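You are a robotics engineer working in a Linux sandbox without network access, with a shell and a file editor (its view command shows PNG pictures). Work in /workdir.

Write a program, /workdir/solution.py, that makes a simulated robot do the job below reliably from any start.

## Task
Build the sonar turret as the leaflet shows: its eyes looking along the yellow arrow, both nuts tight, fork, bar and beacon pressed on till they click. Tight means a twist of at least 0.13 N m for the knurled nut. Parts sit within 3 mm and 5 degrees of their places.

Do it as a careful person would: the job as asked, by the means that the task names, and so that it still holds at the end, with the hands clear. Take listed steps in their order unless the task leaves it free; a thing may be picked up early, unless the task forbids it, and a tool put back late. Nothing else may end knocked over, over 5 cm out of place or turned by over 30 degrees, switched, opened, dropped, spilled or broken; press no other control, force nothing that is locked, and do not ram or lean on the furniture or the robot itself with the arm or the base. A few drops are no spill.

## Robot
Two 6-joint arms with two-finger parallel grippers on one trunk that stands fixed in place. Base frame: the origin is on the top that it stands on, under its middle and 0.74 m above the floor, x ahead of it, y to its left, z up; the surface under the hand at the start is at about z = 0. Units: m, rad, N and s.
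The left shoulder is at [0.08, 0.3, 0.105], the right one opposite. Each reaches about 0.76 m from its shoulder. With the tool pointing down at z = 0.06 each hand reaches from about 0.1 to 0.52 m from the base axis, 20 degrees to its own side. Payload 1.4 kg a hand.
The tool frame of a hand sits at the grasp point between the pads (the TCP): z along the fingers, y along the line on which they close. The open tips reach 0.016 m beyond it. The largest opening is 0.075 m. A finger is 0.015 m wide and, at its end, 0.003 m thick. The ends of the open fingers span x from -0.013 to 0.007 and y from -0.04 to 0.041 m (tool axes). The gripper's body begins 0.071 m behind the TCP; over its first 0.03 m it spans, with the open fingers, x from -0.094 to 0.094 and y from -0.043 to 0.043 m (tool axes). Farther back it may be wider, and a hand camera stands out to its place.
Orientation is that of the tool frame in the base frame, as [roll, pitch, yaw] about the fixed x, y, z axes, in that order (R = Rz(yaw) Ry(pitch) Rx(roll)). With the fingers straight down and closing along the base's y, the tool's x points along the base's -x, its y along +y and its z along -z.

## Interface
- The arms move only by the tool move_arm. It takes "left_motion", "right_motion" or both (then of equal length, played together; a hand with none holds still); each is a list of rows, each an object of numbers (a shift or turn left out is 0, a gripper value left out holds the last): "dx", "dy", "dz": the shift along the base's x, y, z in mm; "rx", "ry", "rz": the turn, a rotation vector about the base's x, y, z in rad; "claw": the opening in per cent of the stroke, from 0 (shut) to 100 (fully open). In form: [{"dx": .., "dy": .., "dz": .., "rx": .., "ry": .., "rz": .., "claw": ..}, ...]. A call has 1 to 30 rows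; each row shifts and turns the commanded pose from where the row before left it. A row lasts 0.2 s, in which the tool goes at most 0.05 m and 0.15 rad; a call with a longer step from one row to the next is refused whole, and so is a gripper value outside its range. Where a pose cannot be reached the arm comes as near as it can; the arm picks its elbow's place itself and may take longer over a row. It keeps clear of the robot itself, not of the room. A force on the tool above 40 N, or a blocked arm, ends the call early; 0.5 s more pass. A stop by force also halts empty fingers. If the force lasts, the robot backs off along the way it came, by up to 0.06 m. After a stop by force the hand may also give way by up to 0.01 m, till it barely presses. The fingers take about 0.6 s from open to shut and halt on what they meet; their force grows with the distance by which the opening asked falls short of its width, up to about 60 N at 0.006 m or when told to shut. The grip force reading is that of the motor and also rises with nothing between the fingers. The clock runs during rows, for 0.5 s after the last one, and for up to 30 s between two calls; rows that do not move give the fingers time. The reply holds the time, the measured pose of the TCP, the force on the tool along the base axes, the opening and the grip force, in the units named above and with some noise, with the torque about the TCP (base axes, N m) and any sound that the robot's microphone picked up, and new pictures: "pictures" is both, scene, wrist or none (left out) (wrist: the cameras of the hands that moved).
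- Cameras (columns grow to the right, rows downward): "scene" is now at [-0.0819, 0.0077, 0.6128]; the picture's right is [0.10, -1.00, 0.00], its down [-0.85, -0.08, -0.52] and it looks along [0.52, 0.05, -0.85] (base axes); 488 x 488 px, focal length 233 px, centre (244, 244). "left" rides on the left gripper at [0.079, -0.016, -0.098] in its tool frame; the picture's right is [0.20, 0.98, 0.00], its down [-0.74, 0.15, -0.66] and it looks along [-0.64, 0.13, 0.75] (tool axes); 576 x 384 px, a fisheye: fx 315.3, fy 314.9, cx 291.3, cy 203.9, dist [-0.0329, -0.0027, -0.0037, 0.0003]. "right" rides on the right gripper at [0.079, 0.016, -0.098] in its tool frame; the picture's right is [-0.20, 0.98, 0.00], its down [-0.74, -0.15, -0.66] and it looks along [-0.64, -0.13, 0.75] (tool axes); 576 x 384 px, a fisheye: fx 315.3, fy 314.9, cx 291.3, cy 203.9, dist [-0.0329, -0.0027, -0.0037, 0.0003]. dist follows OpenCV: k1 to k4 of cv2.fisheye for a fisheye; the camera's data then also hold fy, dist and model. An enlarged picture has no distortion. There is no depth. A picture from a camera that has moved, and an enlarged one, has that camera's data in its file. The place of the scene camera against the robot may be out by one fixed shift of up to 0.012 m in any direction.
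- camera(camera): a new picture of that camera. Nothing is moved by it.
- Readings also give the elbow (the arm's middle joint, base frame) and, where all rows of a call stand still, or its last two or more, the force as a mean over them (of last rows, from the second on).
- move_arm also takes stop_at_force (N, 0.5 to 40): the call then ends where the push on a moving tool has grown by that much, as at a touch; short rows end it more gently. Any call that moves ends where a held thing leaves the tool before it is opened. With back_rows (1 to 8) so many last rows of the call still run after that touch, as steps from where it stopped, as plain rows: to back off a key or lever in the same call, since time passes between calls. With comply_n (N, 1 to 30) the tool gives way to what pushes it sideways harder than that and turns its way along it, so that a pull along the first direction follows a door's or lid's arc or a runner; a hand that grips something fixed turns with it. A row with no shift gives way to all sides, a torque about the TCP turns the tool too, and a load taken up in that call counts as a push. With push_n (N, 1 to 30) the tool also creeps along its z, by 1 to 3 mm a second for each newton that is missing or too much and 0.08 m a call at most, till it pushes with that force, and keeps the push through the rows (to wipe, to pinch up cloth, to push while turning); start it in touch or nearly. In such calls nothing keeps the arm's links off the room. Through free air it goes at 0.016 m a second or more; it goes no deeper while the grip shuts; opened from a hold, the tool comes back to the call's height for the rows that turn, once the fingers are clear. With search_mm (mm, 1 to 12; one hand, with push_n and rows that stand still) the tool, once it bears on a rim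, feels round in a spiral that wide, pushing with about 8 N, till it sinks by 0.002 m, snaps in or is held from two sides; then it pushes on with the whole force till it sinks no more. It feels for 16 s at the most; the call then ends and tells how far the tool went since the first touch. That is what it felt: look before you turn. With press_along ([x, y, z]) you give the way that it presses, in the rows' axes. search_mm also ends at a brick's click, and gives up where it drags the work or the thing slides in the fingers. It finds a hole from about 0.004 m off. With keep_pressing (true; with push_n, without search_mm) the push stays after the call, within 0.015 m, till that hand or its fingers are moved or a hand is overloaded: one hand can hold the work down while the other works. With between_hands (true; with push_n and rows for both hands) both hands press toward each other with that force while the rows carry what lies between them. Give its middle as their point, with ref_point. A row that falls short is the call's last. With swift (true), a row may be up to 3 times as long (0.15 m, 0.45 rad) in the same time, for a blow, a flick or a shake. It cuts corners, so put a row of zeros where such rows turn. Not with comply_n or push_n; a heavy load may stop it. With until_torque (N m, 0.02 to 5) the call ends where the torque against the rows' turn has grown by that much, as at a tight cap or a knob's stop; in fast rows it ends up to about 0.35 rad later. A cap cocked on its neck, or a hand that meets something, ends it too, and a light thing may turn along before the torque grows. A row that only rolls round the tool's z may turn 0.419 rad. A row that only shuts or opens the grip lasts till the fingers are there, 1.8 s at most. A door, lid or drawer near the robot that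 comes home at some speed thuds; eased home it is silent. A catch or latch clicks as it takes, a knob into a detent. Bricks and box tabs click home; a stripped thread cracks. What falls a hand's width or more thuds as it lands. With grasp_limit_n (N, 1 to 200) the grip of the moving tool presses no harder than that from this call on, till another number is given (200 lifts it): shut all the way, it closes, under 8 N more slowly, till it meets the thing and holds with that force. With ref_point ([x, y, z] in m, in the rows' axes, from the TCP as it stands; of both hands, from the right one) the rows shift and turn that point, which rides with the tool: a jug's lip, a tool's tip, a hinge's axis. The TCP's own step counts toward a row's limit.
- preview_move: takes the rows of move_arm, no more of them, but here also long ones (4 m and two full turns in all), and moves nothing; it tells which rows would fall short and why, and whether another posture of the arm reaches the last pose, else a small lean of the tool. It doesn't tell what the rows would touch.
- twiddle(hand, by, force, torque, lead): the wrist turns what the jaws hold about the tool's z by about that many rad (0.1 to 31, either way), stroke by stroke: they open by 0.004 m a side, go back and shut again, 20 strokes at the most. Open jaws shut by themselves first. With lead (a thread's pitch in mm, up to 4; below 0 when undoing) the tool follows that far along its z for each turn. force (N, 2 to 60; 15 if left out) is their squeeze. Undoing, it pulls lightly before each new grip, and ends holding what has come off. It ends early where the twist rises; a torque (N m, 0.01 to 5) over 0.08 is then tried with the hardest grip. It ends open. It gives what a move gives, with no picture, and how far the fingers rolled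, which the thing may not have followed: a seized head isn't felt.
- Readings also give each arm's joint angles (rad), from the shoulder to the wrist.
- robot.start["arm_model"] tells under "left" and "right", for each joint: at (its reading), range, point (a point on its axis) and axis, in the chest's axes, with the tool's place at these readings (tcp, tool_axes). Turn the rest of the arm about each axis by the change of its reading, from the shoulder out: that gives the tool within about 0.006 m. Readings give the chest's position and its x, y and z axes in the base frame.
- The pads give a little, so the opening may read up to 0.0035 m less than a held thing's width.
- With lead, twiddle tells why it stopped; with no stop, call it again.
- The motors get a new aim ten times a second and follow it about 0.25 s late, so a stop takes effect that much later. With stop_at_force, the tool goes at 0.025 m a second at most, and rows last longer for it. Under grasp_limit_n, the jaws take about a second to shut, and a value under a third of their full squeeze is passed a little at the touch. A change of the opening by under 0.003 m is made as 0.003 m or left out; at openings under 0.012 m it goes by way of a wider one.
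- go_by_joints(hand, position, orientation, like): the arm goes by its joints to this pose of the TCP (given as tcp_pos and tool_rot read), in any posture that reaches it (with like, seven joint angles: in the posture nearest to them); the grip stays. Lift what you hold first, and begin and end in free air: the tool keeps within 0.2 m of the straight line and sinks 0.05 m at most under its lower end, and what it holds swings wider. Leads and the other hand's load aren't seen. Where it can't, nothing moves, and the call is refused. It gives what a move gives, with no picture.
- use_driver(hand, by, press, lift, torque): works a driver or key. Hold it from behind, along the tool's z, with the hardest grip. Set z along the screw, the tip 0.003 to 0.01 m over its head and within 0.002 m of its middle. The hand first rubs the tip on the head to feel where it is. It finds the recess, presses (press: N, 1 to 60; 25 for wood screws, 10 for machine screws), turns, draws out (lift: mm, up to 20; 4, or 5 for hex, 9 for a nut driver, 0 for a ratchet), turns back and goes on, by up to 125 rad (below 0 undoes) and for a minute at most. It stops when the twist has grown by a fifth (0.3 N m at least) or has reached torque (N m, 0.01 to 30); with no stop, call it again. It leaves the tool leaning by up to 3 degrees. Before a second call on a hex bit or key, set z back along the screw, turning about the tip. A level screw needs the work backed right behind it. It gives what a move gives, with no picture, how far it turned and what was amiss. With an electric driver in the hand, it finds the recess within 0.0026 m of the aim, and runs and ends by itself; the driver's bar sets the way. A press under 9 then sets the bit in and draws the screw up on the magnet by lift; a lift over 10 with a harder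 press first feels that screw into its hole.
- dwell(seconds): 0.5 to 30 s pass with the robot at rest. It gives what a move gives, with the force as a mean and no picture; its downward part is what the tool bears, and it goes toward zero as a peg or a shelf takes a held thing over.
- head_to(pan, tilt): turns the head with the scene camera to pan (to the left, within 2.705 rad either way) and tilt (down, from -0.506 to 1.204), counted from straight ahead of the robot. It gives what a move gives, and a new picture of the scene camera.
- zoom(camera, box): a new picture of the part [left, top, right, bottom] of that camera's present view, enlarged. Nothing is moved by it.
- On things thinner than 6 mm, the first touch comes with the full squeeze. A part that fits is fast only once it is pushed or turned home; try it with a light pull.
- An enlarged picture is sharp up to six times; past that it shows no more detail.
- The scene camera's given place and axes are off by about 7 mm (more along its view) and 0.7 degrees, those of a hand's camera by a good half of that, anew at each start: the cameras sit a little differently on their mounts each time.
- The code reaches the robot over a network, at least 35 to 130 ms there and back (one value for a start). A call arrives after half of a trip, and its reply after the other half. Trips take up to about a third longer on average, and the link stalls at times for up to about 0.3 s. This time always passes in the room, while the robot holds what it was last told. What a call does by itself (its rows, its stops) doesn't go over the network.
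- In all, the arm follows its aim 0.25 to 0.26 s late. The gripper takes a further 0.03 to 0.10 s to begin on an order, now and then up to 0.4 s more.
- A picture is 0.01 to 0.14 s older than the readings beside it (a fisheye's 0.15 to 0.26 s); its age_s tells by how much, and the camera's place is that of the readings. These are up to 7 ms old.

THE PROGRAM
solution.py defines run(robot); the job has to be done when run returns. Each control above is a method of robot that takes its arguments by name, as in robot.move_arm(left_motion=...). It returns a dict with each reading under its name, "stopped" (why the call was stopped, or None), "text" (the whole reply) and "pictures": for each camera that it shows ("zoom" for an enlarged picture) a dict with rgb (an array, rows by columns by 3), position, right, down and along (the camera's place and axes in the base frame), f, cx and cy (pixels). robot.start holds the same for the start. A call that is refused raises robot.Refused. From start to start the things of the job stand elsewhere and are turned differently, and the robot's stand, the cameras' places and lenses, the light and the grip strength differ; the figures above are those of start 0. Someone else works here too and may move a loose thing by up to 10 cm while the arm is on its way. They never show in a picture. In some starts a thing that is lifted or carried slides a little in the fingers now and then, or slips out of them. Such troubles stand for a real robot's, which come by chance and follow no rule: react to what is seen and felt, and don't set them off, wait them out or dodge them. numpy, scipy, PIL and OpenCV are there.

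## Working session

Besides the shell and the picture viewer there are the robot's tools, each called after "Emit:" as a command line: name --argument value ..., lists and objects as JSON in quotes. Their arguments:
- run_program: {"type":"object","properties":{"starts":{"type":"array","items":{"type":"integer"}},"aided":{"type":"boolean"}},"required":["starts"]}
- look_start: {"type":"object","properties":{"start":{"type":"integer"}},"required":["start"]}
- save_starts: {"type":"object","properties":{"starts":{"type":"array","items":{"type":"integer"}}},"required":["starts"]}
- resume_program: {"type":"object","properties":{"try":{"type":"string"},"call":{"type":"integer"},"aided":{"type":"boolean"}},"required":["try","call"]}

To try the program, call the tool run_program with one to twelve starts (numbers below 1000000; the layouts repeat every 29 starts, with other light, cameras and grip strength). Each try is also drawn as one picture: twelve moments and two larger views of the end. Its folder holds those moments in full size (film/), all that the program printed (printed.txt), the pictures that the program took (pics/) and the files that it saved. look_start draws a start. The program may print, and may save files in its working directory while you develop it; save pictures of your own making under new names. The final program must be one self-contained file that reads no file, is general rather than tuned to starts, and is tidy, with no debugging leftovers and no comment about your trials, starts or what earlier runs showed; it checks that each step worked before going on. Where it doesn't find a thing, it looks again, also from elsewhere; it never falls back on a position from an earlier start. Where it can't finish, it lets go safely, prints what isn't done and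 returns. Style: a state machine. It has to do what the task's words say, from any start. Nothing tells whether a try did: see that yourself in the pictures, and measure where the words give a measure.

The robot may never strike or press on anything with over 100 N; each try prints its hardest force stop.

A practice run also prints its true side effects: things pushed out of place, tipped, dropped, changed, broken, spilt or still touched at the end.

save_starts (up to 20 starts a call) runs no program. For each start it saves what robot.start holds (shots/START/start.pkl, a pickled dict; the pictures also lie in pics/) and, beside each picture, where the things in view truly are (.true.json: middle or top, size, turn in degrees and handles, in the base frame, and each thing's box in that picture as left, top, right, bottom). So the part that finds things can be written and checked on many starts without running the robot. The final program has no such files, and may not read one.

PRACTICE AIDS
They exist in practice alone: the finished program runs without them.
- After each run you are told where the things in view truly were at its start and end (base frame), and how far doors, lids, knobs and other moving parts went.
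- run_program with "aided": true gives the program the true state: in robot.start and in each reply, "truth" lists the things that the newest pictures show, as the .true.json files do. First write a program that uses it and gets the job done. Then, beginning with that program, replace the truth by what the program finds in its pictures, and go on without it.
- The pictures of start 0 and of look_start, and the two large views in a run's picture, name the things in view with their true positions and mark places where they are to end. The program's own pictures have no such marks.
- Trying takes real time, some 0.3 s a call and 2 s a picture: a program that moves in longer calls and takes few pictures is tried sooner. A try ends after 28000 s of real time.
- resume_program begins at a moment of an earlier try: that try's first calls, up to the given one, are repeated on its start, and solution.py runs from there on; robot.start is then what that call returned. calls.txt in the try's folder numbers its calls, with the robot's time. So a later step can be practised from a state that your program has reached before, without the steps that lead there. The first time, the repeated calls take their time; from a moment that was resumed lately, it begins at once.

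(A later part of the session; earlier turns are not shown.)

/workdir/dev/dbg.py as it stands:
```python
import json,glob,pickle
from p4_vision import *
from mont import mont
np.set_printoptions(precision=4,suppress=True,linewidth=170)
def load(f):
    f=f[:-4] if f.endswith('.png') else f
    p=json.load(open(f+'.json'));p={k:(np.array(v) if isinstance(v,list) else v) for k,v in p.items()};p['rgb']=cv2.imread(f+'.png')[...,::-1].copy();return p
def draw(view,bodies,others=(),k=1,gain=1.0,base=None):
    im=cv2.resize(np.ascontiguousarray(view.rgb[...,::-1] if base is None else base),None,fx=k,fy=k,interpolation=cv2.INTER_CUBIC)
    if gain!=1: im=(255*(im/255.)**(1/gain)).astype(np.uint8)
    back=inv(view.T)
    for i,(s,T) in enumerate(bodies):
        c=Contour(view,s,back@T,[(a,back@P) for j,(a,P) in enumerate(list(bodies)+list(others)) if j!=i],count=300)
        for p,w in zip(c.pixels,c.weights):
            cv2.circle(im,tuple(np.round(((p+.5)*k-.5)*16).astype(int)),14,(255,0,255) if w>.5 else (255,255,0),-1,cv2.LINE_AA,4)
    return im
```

```bash
cd /workdir/dev; cat p8_robot.py p9_plan.py
```

```text
from p5_kin import *
from p7_belief import *


# ---------------------------------------------------------------- the robot's cameras and arms

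STROKE = 0.075
PARKED = {'left': np.array([0, -0.25, -1.05, 1.3, 0, 0]), 'right': np.array([0, -1.0, 0.7, 1.25, 0, 0])}

# Sections of a finger along the tool's z: z, front x, back x, inner y, outer y.
FINGER = np.array([(16, 7, -4.73, -0.18, 2.77), (-4.24, 5.89, -22.79, 0.28, 6.78), (-36, 6.59, -53.78, 2.8, 17.26),
                   (-49, 7, -97, 4, 26)])


class Trouble(Exception):
    """A step did not go as it should."""


@functools.lru_cache(8)
def finger_shape(width):
    solids = []
    for s in SIDES:
        corners = [[(x, s * (width / MM / 2 + y), z) for x, y in
                    ((front, inner), (front, outer), (back, inner), (back, inner + 1.5))]
                   for z, front, back, inner, outer in FINGER]
        solids += [Solid(a + b, 'black') for a, b in zip(corners, corners[1:])]
    return Shape(solids, floor=-24 * MM)


def read_tool(reply, side):
    return pose(Rotation.from_euler('xyz', reply[side + '_tool_rot']).as_matrix(), reply[side + '_tcp_pos'])


def rows_through(poses):
    steps = [difference(B, A) / ((MM,) * 3 + (1,) * 3) for A, B in zip(poses, poses[1:])]
    return [dict(zip(('dx', 'dy', 'dz', 'rx', 'ry', 'rz'), step.tolist())) for step in steps]


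def straight_rows(step, pace):
    """Equal rows for a shift and a turn, each shifting by no more than the pace."""
    n = int(max(norm(step[:3]) / pace, norm(step[3:]) / 0.12)) + 1
    return rows_through([np.eye(4), nudge(np.eye(4), step / n)]) * n


class Link:
    """The line to the robot; keeps the arms' readings fresh."""

    def __init__(self, robot):
        self.robot, self.arms, self.reply = robot, [], robot.start

    def __call__(self, control, **arguments):
        try:
            self.reply = getattr(self.robot, control)(**arguments)
        except self.robot.Refused as refusal:
            raise Trouble(f'{control} was refused: {refusal}')
        for arm in self.arms if control != 'zoom' else ():
            arm.read(self.reply)
        return self.reply


class Fingers(Frame):
    name = 'fingers'

    @property
    def shape(self):
        return finger_shape(self.parent.width)


class HandCamera(Frame):
    def __init__(self, belief, arm, picture):
        super().__init__(belief, arm, inv(arm.read_pose) @ camera_pose(picture), spreads(3.5, 0.35))
        self.arm, self.bias = arm, 0.0
        self.focal, self.centre = np.array([picture['f'], picture['fy']]), np.array([picture['cx'], picture['cy']])
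        self.distortion, self.size = picture['dist'], np.array(picture['rgb'].shape[1::-1])

    def pixels(self, seen):
        """Of points in the camera's frame, in its fisheye picture."""
        angle = np.arctan2(norm(seen[..., :2]), seen[..., 2])[..., None]
        bent = angle * (1 + sum(k * angle ** (2 * i + 2) for i, k in enumerate(self.distortion)))
        return self.centre + self.focal * bent * unit(seen[..., :2])

    def view(self, points, margin):
        """An enlarged picture of the points, with a margin (m) round them."""
        seen = apply(inv(self.pose), points)
        pixels = np.clip(self.pixels(seen), 0, self.size)
        low, high = pixels.min(0), pixels.max(0)
        side = np.clip((high - low).max() + 2 * margin * self.focal[0] / norm(seen).min(), 160, self.size[1])
        corner = np.clip((low + high - side) / 2, 0, self.size - side)
        bounds = [*corner.tolist(), *(corner + side).tolist()]
        picture = self.arm.link('zoom', camera=self.arm.side, box=bounds)['pictures']['zoom']
        view = View(picture, self.pose, self.bias)
        self.bias = view.bias
        return view


class Arm(Frame):
    """The frame is the tool's. Each joint is off its reading by a fixed amount, by play that
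    changes as it moves, and by a flex that grows with its load's lever."""

    OFFSET = np.array([1.5, 1.5, 1.5, 1.5, 1.5, 3.5]) * DEG
    PLAY = np.array([0.15, 0.15, 0.15, 0.3, 0.3, 0.4]) * DEG
    FLEX, FLEX_SPREAD = np.full(6, 3 * DEG), np.full(6, 2 * DEG)
    WEIGHT_AT = np.array([-0.044, 0, -0.11])

    def __init__(self, belief, stand, link, side):
        self.link, self.side, self.base = link, side, BASES[side]
        self.errors = np.array([np.zeros(6), np.zeros(6), self.FLEX])
        self.q = inverse(self.base, read_tool(link.reply, side))
        super().__init__(belief, stand, None, np.diag(np.square(np.r_[self.OFFSET, self.PLAY, self.FLEX_SPREAD])))
        self.read(link.reply)
        link.arms.append(self)
        self.camera = HandCamera(belief, self, link.reply['pictures'][side])
        self.fingers = Fingers(belief, self, np.eye(4), spreads(0, 0), finger_shape(STROKE).centre)

    def read(self, reply):
        self.read_pose, self.width = read_tool(reply, self.side), reply[self.side + '_grip_width']
        q = inverse(self.base, self.read_pose)
        q = np.where(np.isnan(q), self.q, q)
        travel = np.maximum(np.abs(q - self.q) - 0.001, 0)
        kept = np.exp(-(travel + 0.2 * travel.max()) / 0.1)
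        play = np.arange(6, 12) + self.slots.start
        self.belief.P[play] *= kept[:, None]
        self.belief.P[:, play] *= kept
        self.belief.P[play, play] += (1 - kept ** 2) * self.PLAY ** 2
        self.errors[1] *= kept
        self.q, self.levers = q, self.levers_at(q)
        self.correct(np.zeros(18))

    def levers_at(self, q):
        frames = joint_frames(self.base, q)
        return -jacobian(frames, apply(frames[-1], self.WEIGHT_AT))[2]

    def bend(self, levers):
        return self.errors[0] + self.errors[1] + self.errors[2] * levers

    def correct(self, step):
        self.errors += step.reshape(3, 6)
        self.frames = joint_frames(self.base, self.q + self.bend(self.levers))
        self.local = self.frames[-1]

    def own_slope(self, point):
        J = jacobian(self.parent.pose @ self.frames, point)
        return np.c_[J, J, J * self.levers]

    def posture(self, T):
        """The readings at which the tool truly has the pose, or each of a stack of poses."""
        q = inverse(self.base, inv(self.parent.pose) @ T)
        return q - self.bend(self.levers_at(q) if q.ndim == 1 else self.levers)

    def skeleton(self, q):
        """The joints' frames in the room at these readings."""
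        return self.parent.pose @ joint_frames(self.base, q + self.bend(self.levers))

    def play(self, rows, **options):
        """Runs rows; gives the last reply, which may tell of a stop."""
        for first in range(0, len(rows), 30):
            reply = self.link('move_arm', **{self.side + '_motion': rows[first:first + 30]}, **options)
            if reply['stopped']:
                break
        return reply

    def move(self, rows):
        if stop := self.play(rows)['stopped']:
            raise Trouble(f'the {self.side} arm was stopped: {stop}')

    def follow(self, postures):
        """Goes by its joints through the postures, with a breath at each."""
        rows = []
        for a, b in zip([self.q] + postures, postures):
            poses = forward(self.base, np.linspace(a, b, 21))
            steps = np.array([difference(B, A) for A, B in zip(poses, poses[1:])])
            n = int(21 * max(norm(steps[:, :3]).max() / 0.045, norm(steps[:, 3:]).max() / 0.14)) + 1
            rows += rows_through(forward(self.base, np.linspace(a, b, n + 1))) + [{}]
        self.move(rows)
        if np.abs(self.q - postures[-1]).max() > 0.15:
            raise Trouble(f'the {self.side} arm fell short')

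    def way_to(self, T):
        """The shift and turn, as read, that bring the tool truly to the pose."""
        q = self.posture(T)
        if leeway(q) < -0.01:
            raise Trouble(f"a pose is out of the {self.side} arm's reach")
        return difference(forward(self.base, q), self.read_pose)

    def glide(self, T, within=1.5 * MM, pace=15 * MM, tries=3):
        """Goes straight to the pose, and again by what it missed. Gives what it misses in the end."""
        for left in range(tries, -1, -1):
            step = self.way_to(T)
            missed = max(norm(step[:3]), 0.04 * norm(step[3:]))
            if missed < within or not left:
                return missed
            self.move(straight_rows(step, pace) + [{}])

    def open(self, width):
        if abs(width - self.width) > 1.5 * MM:
            self.move([{'claw': 100 * min(width / STROKE, 1)}])

    def shut(self, force):
        self.play([{'claw': 0}], grasp_limit_n=force)
from p8_robot import *


# ---------------------------------------------------------------- free room for an arm

GAP = 6 * MM
HOVER = 35 * MM


def finger_points(zs, spacing):
    """Points of both fingers: x, y from the pad's face, z, the side, and 1 where the finger stands open."""
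    points = []
    for z in zs:
        front, back, inner, outer = (np.interp(-z, -FINGER[:, 0], column) for column in FINGER.T[1:])
        for x, s in itertools.product(np.linspace(back, front, int((front - back) / spacing) + 2), SIDES):
            points += [(x, s * y, z, s, opened) for y, opened in ((inner + 1, 0), (inner, 1), (outer, 1))]
    return np.array(points) * (MM, MM, MM, 1, 1)


def housing_points():
    rack = box((-97, 10), (-45, 45), (-100, -52), 'black')
    motor = lathe(at(-44), [(34, -200), (34, -100)], 'black', sides=10)
    camera = box((72, 101), (-32, 32), (-125, -96), 'black')
    stick = box((10, 72), (-18, 18), (-125, -95), 'black')
    return np.pad(np.vstack([skin(solid, 16 * MM) for solid in (rack, motor, camera, stick)]), ((0, 0), (0, 2)))


TIPS = finger_points(np.arange(16, -15, -3), 5)
BODY = np.vstack([finger_points((-22, -31, -40, -49), 12), housing_points()])
GIRTH = 0.04 * np.vstack([circle(Z, 8), 0.7 * (circle(Z, 8) - Z), -Z])


def gripper_points(T, points, width, gap):
    """The points for a stack of tool poses, with the fingers gap off a thing of the width."""
    spread = points[:, 3] * (np.reshape(width, (-1, 1)) / 2 + points[:, 4] * gap)
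    return apply(T, points[:, :3]) + spread[..., None] * T[:, None, :3, 1]


def way_up(T):
    """The direction nearest to upward in which open fingers slip off a thing."""
    return unit(Z - T[..., :3, 1] * T[..., 2:3, 1])


def shortfall(value, wanted):
    return np.clip(1 - value / wanted, 0, None)


class Space:
    """Judges tool poses and paths by the room that they leave. Costs are infinite where there is none."""

    def __init__(self, terrain):
        self.terrain = terrain
        self.tight = terrain.widened(1)
        self.close = self.tight.widened(3)
        self.near = self.close.widened(4)
        self.wide = self.near.widened(6).widened(6)

    def body_room(self, arm, q, width, gap, load=()):
        """Clearance of the arm and the gripper's body under a small and a large side margin."""
        frames = arm.skeleton(q)
        shoulder, elbow, wrist, neck = frames[1:5, :, None, :3, 3]
        body = gripper_points(frames[-1], BODY, width, gap)
        along = np.clip(((body[:, ::4] - shoulder) * (elbow - shoulder)).sum(-1) / LINKS[2, 2] ** 2, 0, 1)
        from_upper_arm = norm(body[:, ::4] - shoulder - along[..., None] * (elbow - shoulder)).min(1) - 0.05
        spine = np.concatenate([elbow + (wrist - elbow) * np.linspace(0.3, 1, 7)[:, None],
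                                (wrist + neck) / 2, neck], 1)
        points = [body, (spine[:, :, None] + GIRTH).reshape(len(q), -1, 3)]
        points = np.concatenate(points + ([apply(frames[-1], load)] if len(load) else []), 1)
        return [np.minimum(side.clearances(points).min(1), from_upper_arm) for side in (self.near, self.wide)]

    def costs(self, arm, T, width, gap=GAP):
        """Of a stack of poses at which the fingers take or leave a thing."""
        width, costs = np.broadcast_to(width, len(T)), np.full(len(T), np.inf)
        i = np.flatnonzero((T[:, 2, 2] < -0.2) & (np.abs(T[:, 2, 1]) < 0.7))
        q = arm.posture(T[i])
        reach = np.minimum(leeway(q), leeway(arm.posture(shifted(T[i], HOVER * Z))))
        i, q, reach = (a[reach > 0.04] for a in (i, q, reach))
        tips = gripper_points(T[i], TIPS, width[i], gap)
        touch = np.minimum(self.tight.clearances(tips), self.tight.clearances(
            tips + 12 * MM * way_up(T[i])[:, None])).min(1)
        i, q, reach, tips, touch = (a[touch > 0.3 * MM] for a in (i, q, reach, tips, touch))
        if len(i):
            near, wide = self.body_room(arm, q, width[i], gap)
            costs[i] = (np.where(near > 2 * MM, 0, np.inf) + 2 * shortfall(reach, 0.3) ** 2
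                        + shortfall(touch, 2.5 * MM) + 1.5 * (self.close.clearances(tips).min(1) < 0)
                        + shortfall(near, 10 * MM) + 0.7 * (wide < 0)
                        + 0.4 * q[:, 4] ** 2 + 0.05 * q[:, 5] ** 2 + 0.7 * (1 + T[i, 2, 2]) + 4 * T[i, 2, 1] ** 2)
        return costs

    def path(self, arm, goal, load=()):
        """Postures through which the arm gets to the goal, with load as points in the tool's frame."""
        def lifts(q):
            T = forward(arm.base, q)
            raised = [inverse(arm.base, shifted(T, h * Z)) for h in (0.03, 0.06, 0.1, 0.16)]
            raised += [q - a * np.eye(6)[1] for a in (0.2, 0.45, 0.8)] + [(q + PARKED['left']) / 2]
            return [[]] + [[p] for p in raised if leeway(p) > 0.02]

        def cost(route):
            q = np.vstack([np.linspace(a, b, int(np.abs(b - a).max() / 0.05) + 2)
                           for a, b in zip([arm.q] + route, route)])
            near, wide = self.body_room(arm, q, arm.width, 0, load)
            tips = arm.skeleton(q)[-1, :, :3, 3]
            from_ends = np.minimum(norm(tips - tips[0]), norm(tips - tips[-1]))
            danger = (shortfall(near, np.minimum(0.02, min(near[0], near[-1]) / 2 + from_ends / 4).clip(MM)) * 10
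                      + shortfall(wide, 0.03).clip(0, 2) * np.minimum(from_ends / 0.05, 1))
            return 2 * danger.max() + norm(np.diff(tips, axis=0)).sum() + 0.03 * len(route), near.min(), near[[0, -1]]

        tips = gripper_points(np.eye(4)[None], TIPS[::5], arm.width, 0)[0]
        load = np.vstack([tips, load]) if len(load) else tips
        routes = [a + b + [goal] for a in lifts(arm.q) for b in lifts(goal)]
        (_, least, ends), route = min(((cost(route), route) for route in routes), key=lambda pair: pair[0][0])
        if least < min(0, *ends) - 2 * MM:
            raise Trouble(f'no free way for the {arm.side} arm')
        return route


# ---------------------------------------------------------------- ways to hold the parts

PITCH_STEP = 7.5 * DEG
LEANS = np.arange(-2, 3)
LEAN_COSTS = 0.35 * LEANS ** 2
REGRIP_COST = 4.0


class Grips:
    """A table of tool poses in a part's frame, with a column for each pitch about the closing line.
    Holds are (closing line, point between the pads, width, how far the tips may pass that point, cost).
    Stands are the ways up on which the part may be set down."""

    def __init__(self, name, holds, stands, force):
        self.kind, self.holds, self.stands, self.force = KINDS[name], holds, unit(stands), force

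    def table(self):
        poses, widths, costs = [], [], []
        for axis, point, width, depths, cost in self.holds:
            for depth, y in itertools.product(depths, (axis, -axis)):
                start = pose(np.array([np.cross(y, -Z), y, -Z]).T, point * MM)
                poses.append([start @ turn(k * PITCH_STEP * Y) @ shift(at(-1.1, 0, depth - 16) * MM)
                              for k in range(48)])
                widths.append([width * MM] * 48)
                costs.append([cost + 0.15 * (depths[0] - depth)] * 48)
        poses, widths, costs = np.array(poses), np.array(widths), np.array(costs)
        points = gripper_points(poses.reshape(-1, 4, 4), np.vstack([TIPS, BODY]), widths, GAP)
        for solid in self.kind.shape.solids:
            near = np.argwhere(norm(points - solid.centre) < solid.radius)
            inside = (points[tuple(near.T)] @ solid.planes[:, :3].T + solid.planes[:, 3]).max(1) < 0
            costs.flat[near[inside, 0]] = np.inf
        return poses, widths, costs

    def variants(self, T):
        """All poses in which the part looks and works the same as at T."""
        if not self.kind.is_round:
            return T @ np.array(self.kind.alike)
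        level = np.arctan2(T[2, 1], T[2, 0]) if abs(T[2, 2]) < 0.9 else 0.0
        return T @ np.array([turn((level + spin) * Z) for spin in np.arange(0, 360, 15) * DEG])

    def rate(self, space, arm, T, gap=GAP):
        """For each grip its cost with the part at T, and the tool's pose."""
        poses, widths, costs = self.table
        tools = self.variants(T)[:, None, None] @ poses
        usable = np.broadcast_to(np.isfinite(costs), tools.shape[:3])
        rated = np.full(usable.shape, np.inf)
        rated[usable] = space.costs(arm, tools[usable], np.broadcast_to(widths, usable.shape)[usable], gap)
        return rated.min(0), np.take_along_axis(tools, rated.argmin(0)[None, ..., None, None], 0)[0]

    def placings(self, terrain, spots):
        """Poses in which the part may be set down at the spots."""
        shape, found = self.kind.shape, []
        for up, spot in itertools.product(self.stands, spots):
            yaws = 1 if self.kind.is_round and abs(up[2]) > 0.9 else 12
            for yaw in np.arange(yaws) * 30 * DEG:
                R = rot(yaw * Z) @ rot(swing(up, Z))
                found.append(terrain.rest(shape, pose(R, spot - R @ shape.centre)))
        return found


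GRIPS = {grips.kind.name: grips for grips in (
    Grips('foot', [(Y, at(0, 0, 25), 27.2, (11, 8), 0)], [Z], 45),
    Grips('servo', [(Y, at(0, 0, 29), 20, (7, 5), 0), (Y, at(0, 0, 17), 20, (7, 4), 0),
                    (X, at(0, 0, 27.5), 54, (6, 4, 2), 0.3)], [Z, Y, -Y], 35),
    Grips('plate', [(Y, at(0, 0, 2), 35.6, (5, 3, 1), 0)], [Z], 35),
    Grips('nut', [(Y, at(0, 0, 8), 19.5, (6, 4, 2), 0)], [Z, Y], 30),
    Grips('fork', [(X, at(0, 0, 24), 57.8, (6, 4, 2, 0), 0), (Y, at(0, 0, 11.8), 15.8, (4, 2), 0.5)],
          [(0, 1, -0.07)], 35),
    Grips('sensor', [(X, at(0, 0, 21), 46, (4, 2, 0, -1), 0), (X, at(0, -7.5, 13), 38.9, (5, 3, 1), 0),
                     (Y, at(0, -1.3, 23), 4.3, (2,), 0)], [Y, -Y, (0, 0.39, 0.92)], 25),
    Grips('bar', [(Y, at(0, 0, 6), 16, (4, 2), 0), (X, at(0, 0, 4), 62, (2, 0), 0.5)], [Z, Y], 35),
    Grips('beacon', [(Y, at(0, 0, 16), 17.5, (6, 4, 2), 0)], [(0, 1, -0.05)], 35))}


def free_spots(terrain, radius, arms, count):
    """Level places with room for a thing of the radius, handy for the arms and some way apart."""
    coarse = terrain.widened(2).heights[::4, ::4]
    rough = cv2.morphologyEx(coarse, cv2.MORPH_GRADIENT, np.ones((3, 3))) > MM
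    room = 4 * MM * cv2.distanceTransform((~rough & (coarse < BOARD_TOP + MM)).astype(np.uint8), cv2.DIST_L2, 5)
    cells = np.argwhere(room > radius)
    points = np.c_[cells * 4 * MM + terrain.CORNER, coarse[tuple(cells.T)]]
    merits = np.minimum(room[tuple(cells.T)] - radius, 0.05)
    for arm in arms:
        merits -= 8 * (norm(points[:, :2] - apply(arm.parent.pose, arm.base)[:2]) - 0.28) ** 2
    spots = []
    while len(spots) < count and np.isfinite(merits).any():
        spots.append(points[merits.argmax()])
        merits[norm(points - spots[-1]) < 0.07] = -np.inf
    return spots


class Plan:
    """The cheapest chain of picks that brings a part into a grip in which it can be put where it belongs.
    finish holds, for each arm, the cost of ending in each grip."""

    def __init__(self, grips, space, finish, T, shunned=()):
        self.grips, self.space, self.onward, self.stops = grips, space, dict(finish), []
        self.first = {arm: grips.rate(space, arm, T) for arm in finish}
        for arm, row, column in shunned:
            self.first[arm][0][row, (column + LEANS[1:-1]) % 48] += 3
        if self.best()[0] > REGRIP_COST + 1:
            self.add_stops(finish)

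    def best(self):
        """The cost of the whole chain, and the arm, grip and tool pose of its first pick."""
        options = []
        for arm, (costs, tools) in self.first.items():
            total = costs + self.grips.table[2] + self.onward[arm]
            grip = np.unravel_index(total.argmin(), total.shape)
            options.append((total[grip], arm, grip, tools[grip]))
        return min(options, key=lambda option: option[0])

    def add_stops(self, finish):
        """Allows for setting the part down and taking it anew, up to three times."""
        takers = [arm for arm in finish if np.isfinite(finish[arm]).any()]
        nearest = min(finish, key=lambda arm: self.first[arm][0].min())
        arms = [arm for arm in finish if arm in takers or arm is nearest]
        spots = free_spots(self.space.terrain, self.grips.kind.shape.radius + 0.012, arms, 3)
        poses = self.grips.placings(self.space.terrain, spots)
        if not poses:
            return
        rated = {arm: np.array([self.grips.rate(self.space, arm, T)[0] for T in poses]) for arm in arms}
        for _ in range(3):
            rest = REGRIP_COST + np.min([(rated[arm] + self.grips.table[2] + self.onward[arm]).min((1, 2))
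                                         for arm in arms], 0)
            for arm in arms:
                setting = (rated[arm] + rest[:, None, None]).min(0)
                self.onward[arm] = np.min([finish[arm]] + [np.roll(setting, lean, 1) + cost
                                                           for lean, cost in zip(LEANS, LEAN_COSTS)], 0)
        self.stops = [(cost, T) for cost, T in zip(rest, poses) if np.isfinite(cost)]

    def set_down(self, arm, held, width):
        """The cost and the tool's pose for setting down a part whose pose in the tool's frame is held."""
        options = [(np.inf, None)]
        shape = self.grips.kind.shape
        for rest, T in self.stops:
            tools = self.grips.variants(T) @ inv(held)
            tools = tools[np.abs(tools[:, 2, 1]) < 0.2]
            middle, ground = apply(T, shape.centre), apply(T, shape.vertices)[:, 2].min()
            for lean, cost in zip(LEANS, LEAN_COSTS) if len(tools) else ():
                leaning = np.array([turn(lean * PITCH_STEP * tool[:3, 1], middle) @ tool for tool in tools])
                leaning[:, 2, 3] += ground - apply(leaning @ held, shape.vertices)[..., 2].min(1)
                costs = self.space.costs(arm, leaning, width, GAP / 2)
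                options.append((rest + cost + costs.min(), leaning[costs.argmin()]))
        return min(options, key=lambda option: option[0])
```

```bash
cd /workdir/dev; cat pa_bench.py harness.py xs.py; cat ../solution.py
```

```text
from p9_plan import *


# ---------------------------------------------------------------- the workplace, and looking at it

NAMES = ('foot', 'servo', 'plate', 'nut', 'nut', 'fork', 'sensor', 'bar', 'beacon')
DOWN = np.diag([-1.0, 1, -1])
FOUND = 0.5

# Round the board, as x span, y span and height: the walls, the spools, the shirt and the sloping leaflet.
KEEP_OUT = [((-0.9, 0.9), (0.32, 0.6), 1.0), ((-0.9, -0.585), (-0.45, 0.6), 1.0), ((0.63, 0.9), (-0.45, 0.6), 1.0),
            ((0.54, 0.65), (-0.45, 0.32), 0.15), ((-0.6, -0.34), (-0.18, 0.14), 0.135)]
KEEP_OUT += [((-0.212, 0.212), (0.135 + h / 2, 0.33), h + 0.01) for h in np.arange(0, 0.27, 0.01)]
WORK_AREA = (-0.36, 0.36), (-0.27, 0.17)


class Bench:
    def __init__(self, robot):
        self.link, self.belief = Link(robot), Belief()
        self.room = Frame(self.belief, None, np.eye(4), spreads(0, 0))
        self.stand = Frame(self.belief, self.room, np.eye(4), spreads((15, 15, 1), (0.2, 0.2, 0.8)))
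        self.left, self.right = self.arms = [Arm(self.belief, self.stand, self.link, side) for side in BASES]
        self.parts = [Part(self.belief, name) for name in NAMES]
        self.board = self.ground = self.overlook = None
        self.boxes, self.calibrated = [], set()

    def bodies(self, without=()):
        """What may hide a part."""
        bodies = [(part.shape, part.pose) for part in self.parts if part.parent and part not in without]
        return bodies + [(shape, shift(-1.5 * MM * Z) @ self.board) for shape in (BOARD, HOLDERS, RISERS)]

    def terrain(self, without=()):
        terrain = self.ground.copy()
        for base in BASES.values():
            terrain.block(apply(self.stand.pose, base + grid((-0.04, 0.04), (-0.102, 0.102), (0,))), 0.008)
            terrain.block(apply(self.stand.pose, base + 0.052 * circle(Z, 12)), 0.17)
        terrain.block(apply(self.stand.pose, 0.06 * circle(Z, 12)), 0.04)
        terrain.block(apply(self.stand.pose, 0.032 * circle(Z, 12)), 1.0)
        for part in self.parts:
            if part.parent and part.parent not in self.arms and part not in without:
                terrain.stamp(part.shape, part.pose)
        return terrain

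    def space(self, without=()):
        return Space(self.terrain(without))

    # -------- with the scene camera

    def aim_head(self):
        """Turns the head to the board and finds it. The board's level defines the room."""
        board = outline_board(View(self.link.robot.start['pictures']['scene']))[0]
        for pan in (0.0, 0.5, -0.5) if board is None else (np.arctan2(board[1, 3], board[0, 3] + 0.13), 0.0):
            view = View(self.link('head_to', pan=float(pan), tilt=1.0)['pictures']['scene'])
            board, scale = outline_board(view)
            if board is None or not 0.85 < scale < 1.15:
                continue
            self.boxes = tile_boxes(view, apply(board, grid(*WORK_AREA, (0,))))
            view = self.overview()
            board, share = level_on_board(view)
            if share > 0.4:
                self.board, self.overlook, self.ground = board, view.T, Terrain()
                for shape in (BOARD, HOLDERS, RISERS):
                    self.ground.stamp(shape, board)
                for xs, ys, height in KEEP_OUT:
                    self.ground.block(apply(board, grid(xs, ys, (0,))), height)
                return view
        raise Trouble('the parts board is not to be seen')

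    def overview(self):
        tiles = [self.link('zoom', camera='scene', box=box)['pictures']['zoom'] for box in self.boxes]
        return View(stitch(tiles), self.overlook)

    def may_lie_at(self, point):
        x, y, _ = apply(inv(self.board), point)
        return abs(x) < 0.42 and -0.4 < y < (0.15 if abs(x) < 0.24 else 0.3)

    def find_missing(self, view, doubt, hidden=()):
        """Looks in a view for the parts whose places are unknown."""
        missing = [part for part in self.parts if not part.parent]
        known = [(part.shape, part.pose) for part in self.parts if part.parent] + [(HOLDERS, self.board), *hidden]
        for name, T, _ in detect(view, [part.name for part in missing], self.ground, known, self.may_lie_at):
            part = next(part for part in missing if part.name == name and not part.parent)
            part.put(self.room, T, doubt)

    # -------- with a hand's camera

    def match(self, arm, view, thing, extra=0.0, starts=None):
        """Fits a part or the fingers to a hand's view, near where they are believed to be."""
        view.T = arm.camera.pose
        others = self.bodies([thing]) + ([] if thing is arm.fingers else [(arm.fingers.shape, arm.pose)])
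        doubt = self.belief.doubt(arm.camera, thing) + extra
        per_mm = view.f * MM / norm(thing.middle - view.T[:3, 3])
        reach = min(3 * np.sqrt(np.linalg.eigvalsh(doubt[:3, :3])[-1]) + MM, 0.05)
        blur = np.sqrt(np.linalg.eigvalsh(doubt[3:, 3:])[-1]) * thing.shape.radius
        first = int(np.clip(per_mm * (0.6 + blur / MM), 4, 14))
        reaches = [r for r in (first, 9, 6) if r <= first] + [4, 3, 2]
        fits = [Fit(thing.pose, 0.0, None, None)]
        for start in [thing.pose] if starts is None else starts:
            for _, T in slide(view, thing.shape, [start], others, reach / MM * per_mm, max(1, round(per_mm / 2))):
                fits.append(fit(thing.shape, T, view, others, reaches, 4 * doubt + spreads(0.3, 0.5), start))
        return max(fits, key=lambda result: result.share)

    def accept(self, arm, thing, result):
        """Takes a fit into the belief. If it is far from what was believed, the thing has moved."""
        ray = unit(thing.middle - arm.camera.middle)
        noise = result.noise + spreads(0.1, 0.25) + block_diag((0.5 * MM) ** 2 * np.outer(ray, ray), np.zeros((3, 3)))
        if thing is not arm.fingers and thing.kind.is_round:
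            noise[3:, 3:] += np.outer(result.pose[:3, 2], result.pose[:3, 2])
        pivot = shift(thing.pivot)
        error = difference(result.pose @ pivot, thing.pose @ pivot) + result.rest
        surprise = error @ np.linalg.solve(self.belief.doubt(arm.camera, thing) + noise, error)
        if surprise > 40 and thing is not arm.fingers:
            thing.loosen(spreads(5, 5))
        self.belief.measure(arm.camera, thing, result.pose, noise, result.rest)

    def sight(self, arm, view, thing, extra=0.0):
        result = self.match(arm, view, thing, extra)
        if result.share > FOUND:
            self.accept(arm, thing, result)
        return result.share > FOUND

    def picture(self, arm, things, margin=6 * MM):
        margin += 2 * max(np.sqrt(np.diag(self.belief.doubt(arm.camera, thing))[:3].max()) for thing in things)
        return arm.camera.view(np.vstack([apply(thing.pose, thing.shape.vertices) for thing in things]), margin)

    def look(self, arm, things):
        """One picture of the things; tells for each whether it is where it is believed to be."""
        view = self.picture(arm, things)
        return [self.sight(arm, view, thing) for thing in things]

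    def vantages(self, arm, space, point, distance):
        """Costs and postures from which a hand's camera has the point in view."""
        attitudes = [rot(yaw * Z) @ rot(pitch * Y) @ DOWN
                     for yaw, pitch in grid(range(0, 360, 30), (15, 0, -20, -40)) * DEG]
        tools = np.array([pose(R, point - R[:, 2] * distance) for R in attitudes])
        costs = space.costs(arm, shifted(tools, -0.015 * Z), STROKE, 0.015)
        return costs[np.isfinite(costs)], arm.posture(tools[np.isfinite(costs)])

    def travel(self, arm, space, goal):
        load = [apply(part.local, part.shape.skin[::7]) for part in self.parts if part.parent is arm]
        arm.follow(space.path(arm, goal, *load))

    def calibrate(self, arm, marks):
        """Finds where a hand's camera sits, from its fingers, and how the arm errs, from views of parts."""
        space, visited = self.space(), []
        for distance, width in ((0.13, STROKE), (0.1, 0.035), (0.1, 0.06), (0.09, None)):
            costs, postures = self.vantages(arm, space, marks[0].middle, distance)
            if not len(costs):
                continue
            novelty = np.min([norm((postures - q) * (1, 1, 1, 2, 1, 1)) for q in visited] or [0], 0)
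            self.travel(arm, space, postures[(costs - np.minimum(novelty, 1.5)).argmin()])
            if width:
                arm.open(width)
                tips = arm.fingers.shape.vertices[arm.fingers.shape.vertices[:, 2] > -0.01]
                self.sight(arm, arm.camera.view(apply(arm.pose, tips), 0.01), arm.fingers)
            else:
                arm.move([{}])
            if any(self.look(arm, marks)):
                visited.append(arm.q)
        return len(visited) > 1


def tile_boxes(view, corners):
    """Boxes for enlarged pictures that together cover an area of the scene camera's view."""
    outline = cv2.convexHull(view.project(corners).astype(np.float32))
    side = view.size[0] * view.f / 1050
    low, high = np.maximum(outline.min((0, 1)), 0), np.minimum(outline.max((0, 1)), view.size)
    counts = np.minimum(np.ceil((high - low) / (side - 2)), (view.size - 2) // (side - 2)).astype(int)
    first = np.clip((low + high - counts * (side - 2)) / 2, 0, view.size - counts * (side - 2) - 2)
    boxes = []
    for corner in first + grid(*map(range, counts)) * (side - 2):
        square = cv2.convexHull((corner + side * grid((0, 1), (0, 1))).astype(np.float32))
        if cv2.intersectConvexConvex(outline, square)[0] > 30:
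            boxes.append([*corner.tolist(), *(corner + side).tolist()])
    return boxes
"""development wrapper: counts calls, draws fits, checkpoints"""
import sys,os,pickle,time,glob
from pa_bench import *
import pa_bench
from dbg import draw
np.set_printoptions(precision=2,suppress=True,linewidth=170)
U=np.r_[[1000]*3,[180/np.pi]*3]
LOG=open('log.txt','a',buffering=1)
def log(*a): print(f'[{S.n}]',*a,file=LOG)
class S: n=0;k=0;truth={}
class Proxy:
    def __init__(s,robot): s.r=robot;s.start=robot.start;s.Refused=robot.Refused
    def __getattr__(s,name):
        if name.startswith('_'): raise AttributeError
        def f(**kw):
            r=getattr(s.r,name)(**kw);S.n+=1
            o={k:v for k,v in kw.items() if 'motion' not in k and k not in('box','camera','press_along','grasp_limit_n')}
            extra=[l for l in r['text'].split('\n') if l.split(':')[0] not in r and l.strip() and name not in('zoom','head_to')]
            if r['stopped'] or extra or (o and name!='head_to'): log(name,o,r['stopped'],extra)
            return r
        return f
_match=Bench.match
def match(self,arm,view,thing,extra=0.0,starts=None):
    d=np.sqrt(np.diag(self.belief.doubt(arm.camera,thing)))*U
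    r=_match(self,arm,view,thing,extra,starts)
    e=difference(r.pose@shift(thing.pivot),thing.pose@shift(thing.pivot))*U
    log(f'  see {thing.name} {r.share:.2f} e',e,'doubt',d)
    im=draw(view,[(thing.shape,r.pose)],self.bodies([thing])+([] if thing is arm.fingers else [(arm.fingers.shape,arm.pose)]),gain=1.3)
    cv2.putText(im,f'{r.share:.2f}',(500,26),0,.9,(0,255,255),2)
    os.makedirs('fits',exist_ok=True);S.k+=1;cv2.imwrite(f'fits/{S.n:03d}_{S.k%10}{thing.name}.jpg',im,[1,85])
    return r
Bench.match=match
class Pk(pickle.Pickler):
    def persistent_id(s,o):
        if isinstance(o,Proxy):return('robot',)
        for nm,D in(('K',KINDS),('S',SHAPES),('G',GRIPS)):
            if isinstance(o,(Kind,Shape,Grips)):
                for k,v in D.items():
                    if v is o:return(nm,k)
        if isinstance(o,np.ndarray) and o.size>1e6:
            import zlib;return('A',zlib.compress(o.tobytes(),1),o.shape,o.dtype.str)
def save(obj,tag):
    Pk(open(f'ck_{S.n:03d}_{tag}.pkl','wb')).dump((S.n,obj));log('checkpoint',tag)
def restore(path,proxy):
    class Up(pickle.Unpickler):
        def persistent_load(s,p):
            if p[0]=='robot':return proxy
            if p[0]=='A':
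                import zlib;return np.frombuffer(zlib.decompress(p[1]),p[3]).reshape(p[2]).copy()
            return{'K':KINDS,'S':SHAPES,'G':GRIPS}[p[0]][p[1]]
    S.n,obj=Up(open(sorted(glob.glob(path))[-1],'rb')).load();return obj
from harness import *
def rel(arm,T): return difference(arm.pose,T)*U
def force(b,arm):
    r=b.link.reply;return np.array(r.get(arm.side+'_mean force',r[arm.side+'_contact_force'])),np.array(r[arm.side+'_ft_torque'])
def pick(b,part,seat,limit=90):
    g=GRIPS[part.name];t=time.time();space=b.space([part]);arm=b.left
    c,tools=g.rate(space,arm,seat,GAP/2);c=np.where(tools[...,:3,2]@seat[:3,2]<-np.cos(limit*DEG),c,np.inf)
    plan=Plan(g,space,{arm:c,b.right:c+np.inf},part.pose);cost,arm,grip,tool=plan.best()
    log('plan',part.name,round(cost,2),arm.side,grip,'direct',c[grip],'t',round(time.time()-t,1))
    w=g.table[1][grip];G=inv(part.pose)@tool;up=way_up(tool)
    b.travel(arm,b.space(),arm.posture(shifted(tool,up*HOVER)));arm.open(w+2*GAP)
    b.look(arm,[part]);log('m',arm.glide(shifted(part.pose@G,up*.012),pace=.02)*1e3)
    b.look(arm,[part]);log('m',arm.glide(part.pose@G,.7*MM,.008)*1e3)
    arm.shut(g.force);log('width',arm.width*1e3,w*1e3,b.link.reply[arm.side+'_grip_force'],rel(arm,part.pose@G))
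    R=np.kron(np.eye(2),arm.pose[:3,:3])
    part.attach(arm);part.loosen(R@spreads((.5,2,.5),(3,2,3))@R.T)
    b.belief.measure(arm,part,arm.pose@inv(G),R@spreads((5,.4,5),(1.5,10,1.5))@R.T)
    arm.glide(shifted(arm.pose,HOVER*Z),3*MM,.012,1);b.look(arm,[part])
    return plan,arm
def align(b,arm,part,base,seat,entry,marks,short=0):
    g=GRIPS[part.name];space=b.space()
    tools=shifted(g.variants(base.pose@seat),short*Z)@inv(part.local);c=space.costs(arm,tools,arm.width,GAP/2)
    seat=inv(base.pose)@g.variants(base.pose@seat)[c.argmin()];log('goal cost',c.min())
    aim=lambda h:base.pose@shift(h*Z)@seat@inv(part.local)
    b.travel(arm,space,arm.posture(aim(entry+.018)));b.look(arm,marks)
    for k in range(2):
        log('m',arm.glide(aim(entry+.003),.8*MM,.008,2)*1e3)
        v=b.picture(arm,[part,base]);[b.sight(arm,v,t) for t in marks+[part]]
        e=rel(arm,aim(entry+.003));log('off',e)
        if norm(e[:2])<.7:break
    return seat,aim
def where(b,part,base,seat):
    e=difference(inv(base.pose)@part.pose,seat)*U;log('WHERE',part.name,e);return e
def release(b,arm,part,base,seat,marks):
    part.attach(base);arm.open(arm.width+.008);part.loosen(spreads(1.5,2))
    arm.glide(shifted(arm.pose,.03*Z),3*MM,.01,1);b.look(arm,marks+[part]);where(b,part,base,seat)

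def seek(b,arm,aim,entry,push=10,mm=3):
    arm.glide(aim(entry-.0005),.3*MM,.004,1);log('touch',rel(arm,aim(0)),*force(b,arm))
    t=b.link.reply['clock'];down=-aim(1)[:3,3]+aim(0)[:3,3]
    r=arm.play([{}]*3,push_n=push,search_mm=mm,press_along=down.tolist());log('seek',round(r['clock']-t,1),rel(arm,aim(0)),*force(b,arm))
    return r
import os;os.environ['OMP_NUM_THREADS']='1';os.environ['OPENBLAS_NUM_THREADS']='1'
import sys;sys.path.insert(0,'/workdir/dev')
from xs import *
def run(robot):
    b=restore('/workdir/runs/016_start0/ck_*plate.pkl',Proxy(robot));arm=b.left
    sp=b.space();s=free_spots(sp.terrain,.03,[arm],1)[0];B=arm.base;D=[];az=np.arctan2(s[1]-.3,s[0]-.06);log(s)
    arm.glide(shifted(arm.pose,.03*Z),.005);arm.shut(200)
    for pitch,side,roll in((0,0,0),(40,0,0),(10,25,1.2)):
        R=rot(az*Z)@rot(-pitch*DEG*Y)@rot(side*DEG*X)@DOWN@rot(roll*Z);T=pose(R,s-R[:,2]*.016+Z*.035)
        b.travel(arm,sp,arm.posture(T));arm.glide(T,.002)
        C=arm.read_pose.copy();r=b.link('go_by_joints',hand='left',position=C[:3,3].tolist(),orientation=Rotation.from_matrix(C[:3,:3]).as_euler('xyz').tolist())
        for d in [(0,0,-10)]*3+[(0,0,-5)]*6+[(5,0,0),(-10,0,0),(5,5,0),(0,-10,0),(0,5,0)]+[(0,0,5)]*6+[(0,0,10)]*3:
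            N=shifted(C,np.array(d)*MM);r=arm.play(rows_through([C,N])+[{}]*3);C=N
            J=jacobian(joint_frames(B,arm.q),arm.read_pose[:3,3])
            D.append((inverse(B,C)-arm.q,J.T@np.r_[r['left_mean force'],r['left_ft_torque']],np.r_[r['left_mean force'],r['left_ft_torque']],difference(arm.read_pose,C)*U))
    pickle.dump(D,open('D.pkl','wb'))
```

```bash
cd /workdir/dev; cat p6_find.py
```

```text
from p3_parts import *
from p4_vision import *


# ---------------------------------------------------------------- the room as a map of heights

class Terrain:
    """The height of whatever stands on each millimetre of the desk."""

    CORNER, CELLS = np.array([-0.4, -0.75]), np.array([1400, 1650])

    def __init__(self, heights=None):
        self.heights = np.zeros(self.CELLS, np.float32) if heights is None else heights

    def cells(self, points):
        return np.clip((points[..., :2] - self.CORNER) / MM, 0, self.CELLS - 1).astype(int)

    def clearances(self, points):
        cells = self.cells(points)
        return points[..., 2] - self.heights[cells[..., 0], cells[..., 1]]

    def stamp(self, shape, T):
        """Adds a shape, as seen from far above."""
        corners = self.cells(apply(T, shape.vertices))
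        (x0, y0), (x1, y1) = corners.min(0), corners.max(0) + 1
        eye = np.array([*T[:2, 3], 100.0])
        rays = unit(np.pad(np.mgrid[x0:x1, y0:y1].reshape(2, -1).T * MM + MM / 2 + self.CORNER,
                           ((0, 0), (0, 1))) - eye)
        tops = eye[2] + rays[:, 2] * cast([(shape, shift(-eye) @ T)], rays)[0]
        np.maximum(self.heights[x0:x1, y0:y1], tops.reshape(x1 - x0, y1 - y0), self.heights[x0:x1, y0:y1],
                   casting='unsafe')

    def block(self, outline, height):
        """Adds an upright prism."""
        cells = self.cells(outline)
        low, high = cells.min(0), cells.max(0) + 1
        prism = cv2.fillConvexPoly(np.zeros(high - low, np.float32),
                                   cv2.convexHull((cells - low)[:, ::-1].astype(np.int32)), float(height))
        patch = self.heights[low[0]:high[0], low[1]:high[1]]
        np.maximum(patch, prism, patch)

    def copy(self):
        return Terrain(self.heights.copy())

    def widened(self, millimetres):
        disc = cv2.getStructuringElement(cv2.MORPH_ELLIPSE, (2 * millimetres + 1,) * 2)
        return Terrain(cv2.dilate(self.heights, disc))

    def rest(self, shape, T, along=Z):
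        """The pose, shifted along an upward direction till the shape just touches."""
        for _ in range(1 if along is Z else 3):
            T = shift(-along / along[2] * self.clearances(apply(T, shape.skin)).min()) @ T
        return T


# ---------------------------------------------------------------- finding the board and the parts

def stitch(tiles):
    """One picture from enlarged pictures of the same camera."""
    centres = np.array([(tile['cx'], tile['cy']) for tile in tiles])
    centre = centres.max(0)
    width, height = (centre - centres.min(0) + len(tiles[0]['rgb'])).astype(int)
    rgb = np.full((height, width, 3), 128, np.uint8)
    for tile, own in zip(tiles, centres):
        scale = tiles[0]['f'] / tile['f']
        warp = np.c_[scale * np.eye(2), centre - scale * own + (scale - 1) / 2]
        cv2.warpAffine(tile['rgb'], warp, (width, height), rgb, cv2.INTER_LINEAR, cv2.BORDER_TRANSPARENT)
    return dict(tiles[0], rgb=rgb, cx=centre[0], cy=centre[1])


def blobs(mask, opening=3):
    """The pixels of each connected patch, largest first."""
    mask = cv2.morphologyEx(mask.astype(np.uint8), cv2.MORPH_OPEN, np.ones((opening, opening)))
    count, labels, stats, _ = cv2.connectedComponentsWithStats(mask)
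    patches = [np.argwhere(labels[y:y + h, x:x + w] == k)[:, ::-1] + (x, y)
               for k, (x, y, w, h, area) in enumerate(stats) if k and area > 20]
    return sorted(patches, key=len, reverse=True)


def outline_board(view):
    """The board's rough pose from its green, and how large it appears against its true size."""
    patches = blobs(view.mask('green'), 1 + 2 * int(view.f / 300 + 0.5))
    if not patches:
        return None, 0.0
    pixels = np.vstack([patch for patch in patches if len(patch) > len(patches[0]) / 10])
    middle, sides, degrees = cv2.minAreaRect(view.on_level(pixels, BOARD_TOP)[:, :2].astype(np.float32))
    yaw = degrees * DEG + (np.pi / 2 if sides[0] < sides[1] else 0)
    yaw += np.pi * (rot(yaw * Z)[:2, 1] @ middle < 0)
    return pose(rot(yaw * Z), (*middle, 0)), sum(sides) / (BOARD.high - BOARD.low)[:2].sum()


def level_on_board(view):
    """Corrects the view's camera pose so that the board lies level on the desk. Gives the
    board's pose and the share of its edges that were found."""
    T, scale = outline_board(view)
    eye = view.T[:3, 3]
    T = shift((T[:3, 3] - eye) * (1 / scale - 1)) @ T
    T, share, *_ = fit(BOARD, T, view, (), (14, 10, 6, 3, 2, 2), spreads(20, 1.2))
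    level = pose(rot(swing(T[:3, 2], Z)) @ T[:3, :3], T[:3, 3] * (1, 1, 0))
    view.T = level @ inv(T) @ view.T
    return level, share


SURE, PLAUSIBLE = 0.72, 0.5


class Kind:
    """What a part looks like: its telling colour and how much of it shows (mm²), the ways up on
    which it rests, and the half turns that leave it the same (alike) or nearly so (twins)."""

    def __init__(self, name, colour, area, ups, alike=(), twins=(), is_round=False):
        self.name, self.shape, self.colour, self.is_round = name, SHAPES[name], colour, is_round
        self.area, self.ups = area * MM ** 2, unit(ups)
        self.alike, self.twins = ([np.eye(4)] + [turn(np.pi * axis, self.shape.centre * where) for axis in axes]
                                  for axes, where in ((alike, Z), (twins, 1)))
        self.coloured = np.array([solid.colour == colour for solid in self.shape.solids] + [False])

    @functools.cache
    def attitudes(self, leaning):
        """Turns in which it may lie: flat, or else leaning on something."""
        leans = [lean * d for lean in (0.4, 0.8) for d in circle(Z, 4)] if leaning else [ORIGIN]
        found = []
        for up, lean, yaw in itertools.product(self.ups, leans, np.arange(0, 360, 15) * DEG):
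            R = rot(yaw * Z) @ rot(lean) @ rot(swing(up, Z))
            if not found or self.turn_from(np.array(found), R).min() > 10 * DEG:
                found.append(R)
        return found

    def turn_from(self, A, B):
        """The angle between attitudes, leaving aside turns that make no difference."""
        if self.is_round:
            return np.arccos(np.clip(A[..., :3, 2] @ B[:3, 2], -1, 1))
        traces = [(A[..., :3, :3] * (B[:3, :3] @ S[:3, :3])).sum((-1, -2)) for S in self.alike]
        return np.arccos(np.clip((np.max(traces, 0) - 1) / 2, -1, 1))


KINDS = {kind.name: kind for kind in (
    Kind('foot', 'grey', 12000, [Z], twins=[Z]),
    Kind('servo', 'blue', 1700, [Z, Y, -Y, (0.96, 0, 0.27), (-0.96, 0, 0.27)], twins=[Z]),
    Kind('plate', 'steel', 2700, [Z], alike=[Z]),
    Kind('nut', 'brass', 350, [Z, -Z, Y], twins=[X], is_round=True),
    Kind('fork', 'orange', 1200, [(0, 1, -0.07), Z], alike=[Z]),
    Kind('sensor', 'blue', 800, [Y, -Y, (0, 0.39, 0.92), (0, 0.45, -0.89)], twins=[Y]),
    Kind('bar', 'orange', 1100, [Z, -Z, Y], alike=[Z]),
    Kind('beacon', 'red', 280, [(0, 1, -0.05)], is_round=True))}


def silhouettes(view, bodies, border=2):
    mask = np.zeros(view.size[::-1], np.uint8)
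    for shape, T in bodies:
        for solid in shape.solids:
            seen = apply(inv(view.T) @ T, solid.vertices)
            if seen[:, 2].min() > 0.02:
                cv2.fillConvexPoly(mask, cv2.convexHull(view.pixels(seen).astype(np.int32)), 1)
    return cv2.dilate(mask, np.ones((2 * border + 1,) * 2)) > 0


def colour_agreement(kind, view, T, others=()):
    """How well the places where the part would show its colour match those where the view does."""
    back = inv(view.T)
    corners = view.project(apply(T, kind.shape.vertices))
    low, high = corners.min(0), corners.max(0)
    pixels = grid(*np.linspace(low - (high - low) * 0.1, high + (high - low) * 0.1, 36).T)
    pixels = pixels[view.shows(pixels)]
    which = cast([(kind.shape, back @ T)] + [(s, back @ P) for s, P in others], view.rays(pixels))[1]
    free = which < len(kind.shape.solids)
    expected = kind.coloured[which[free]]
    seen = view.mask(kind.colour)[tuple(np.round(pixels[free]).astype(int).T[::-1])]
    return (expected & seen).sum() / max((expected | seen).sum(), 1)


def best_fit(kind, view, poses, reach, others=(), tries=5):
    """The best of several rough poses, each slid by up to reach (m) and fitted: (merit, pose)."""
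    per_mm = view.f * MM / norm(apply(poses[0], kind.shape.centre) - view.T[:3, 3])
    scale = max(1, round(per_mm * 1.2))
    ranked = slide(view, kind.shape, poses, others, reach * per_mm / MM, scale)
    ranked = sorted(ranked[:3 * tries], key=lambda r: -r[0] - 0.3 * colour_agreement(kind, view, r[1], others))
    results = [(0.0, poses[0])]
    for _, T in ranked[:tries]:
        T, share, *_ = fit(kind.shape, T, view, others, (2 * scale + 1, scale + 2, 3, 2), spreads(10, 17))
        results.append((0.6 * share + 0.4 * colour_agreement(kind, view, T, others), T))
    return max(results, key=lambda result: result[0])


def recognise(kind, view, patch, ground, others=(), leaning=False):
    """The pose that best explains a patch of the part's colour: (merit, pose)."""
    ray = view.T[:3, :3] @ view.rays(patch.mean(0))
    middle = Shape([s for s in kind.shape.solids if s.colour == kind.colour]).centre
    spot = view.on_level(patch.mean(0), 0.02)
    poses = [ground.rest(kind.shape, pose(R, spot - R @ middle), -ray) for R in kind.attitudes(leaning)]
    near = view.around(spot, kind.shape.radius + 0.03)
    merit, T = best_fit(kind, near, poses, 0.25 * kind.shape.radius + 3 * MM, others, 12 if leaning else 5)
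    return merit, ground.rest(kind.shape, T, -ray)


def detect(view, names, ground, known, allowed):
    """Finds the named parts among what the known bodies leave unexplained, at places that
    allowed(point) accepts. Gives (name, pose, merit) for those that it finds."""
    names, known, found = list(names), list(known), []
    for colour in ('grey', 'steel', 'blue', 'orange', 'red', 'brass'):
        tried = {}
        while kinds := {KINDS[name] for name in names if KINDS[name].colour == colour}:
            mask = view.mask(colour) & ~silhouettes(view, known)
            for patch in blobs(mask, int(view.f / 50) if colour == 'grey' else 3):
                spot = view.on_level(patch.mean(0), 0.02)
                area = len(patch) * (apply(inv(view.T), spot)[2] / view.f) ** 2
                near = [(s, P) for s, P in known if norm(apply(P, s.centre) - spot) < s.radius + 0.05]
                for kind in kinds:
                    key = kind.name, len(patch), *patch[0]
                    if key not in tried and allowed(spot) and 0.15 < area / kind.area < 2.4:
                        tried[key] = recognise(kind, view, patch, ground, near), (kind, view, patch, ground, near)
            if max((merit for (merit, _), _ in tried.values()), default=1) < SURE:
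                for key, (flat, case) in tried.items():
                    if case:
                        tried[key] = max(flat, recognise(*case, leaning=True), key=lambda r: r[0]), None
            best = max(tried, key=lambda key: tried[key][0][0], default=None)
            if best is None or tried[best][0][0] < PLAUSIBLE:
                break
            merit, T = tried[best][0]
            names.remove(best[0])
            found.append((best[0], T, merit))
            known.append((SHAPES[best[0]], T))
            tried = {key: tried[key] for key in tried if key[1:] != best[1:] and key[0] in names}
    return found
```

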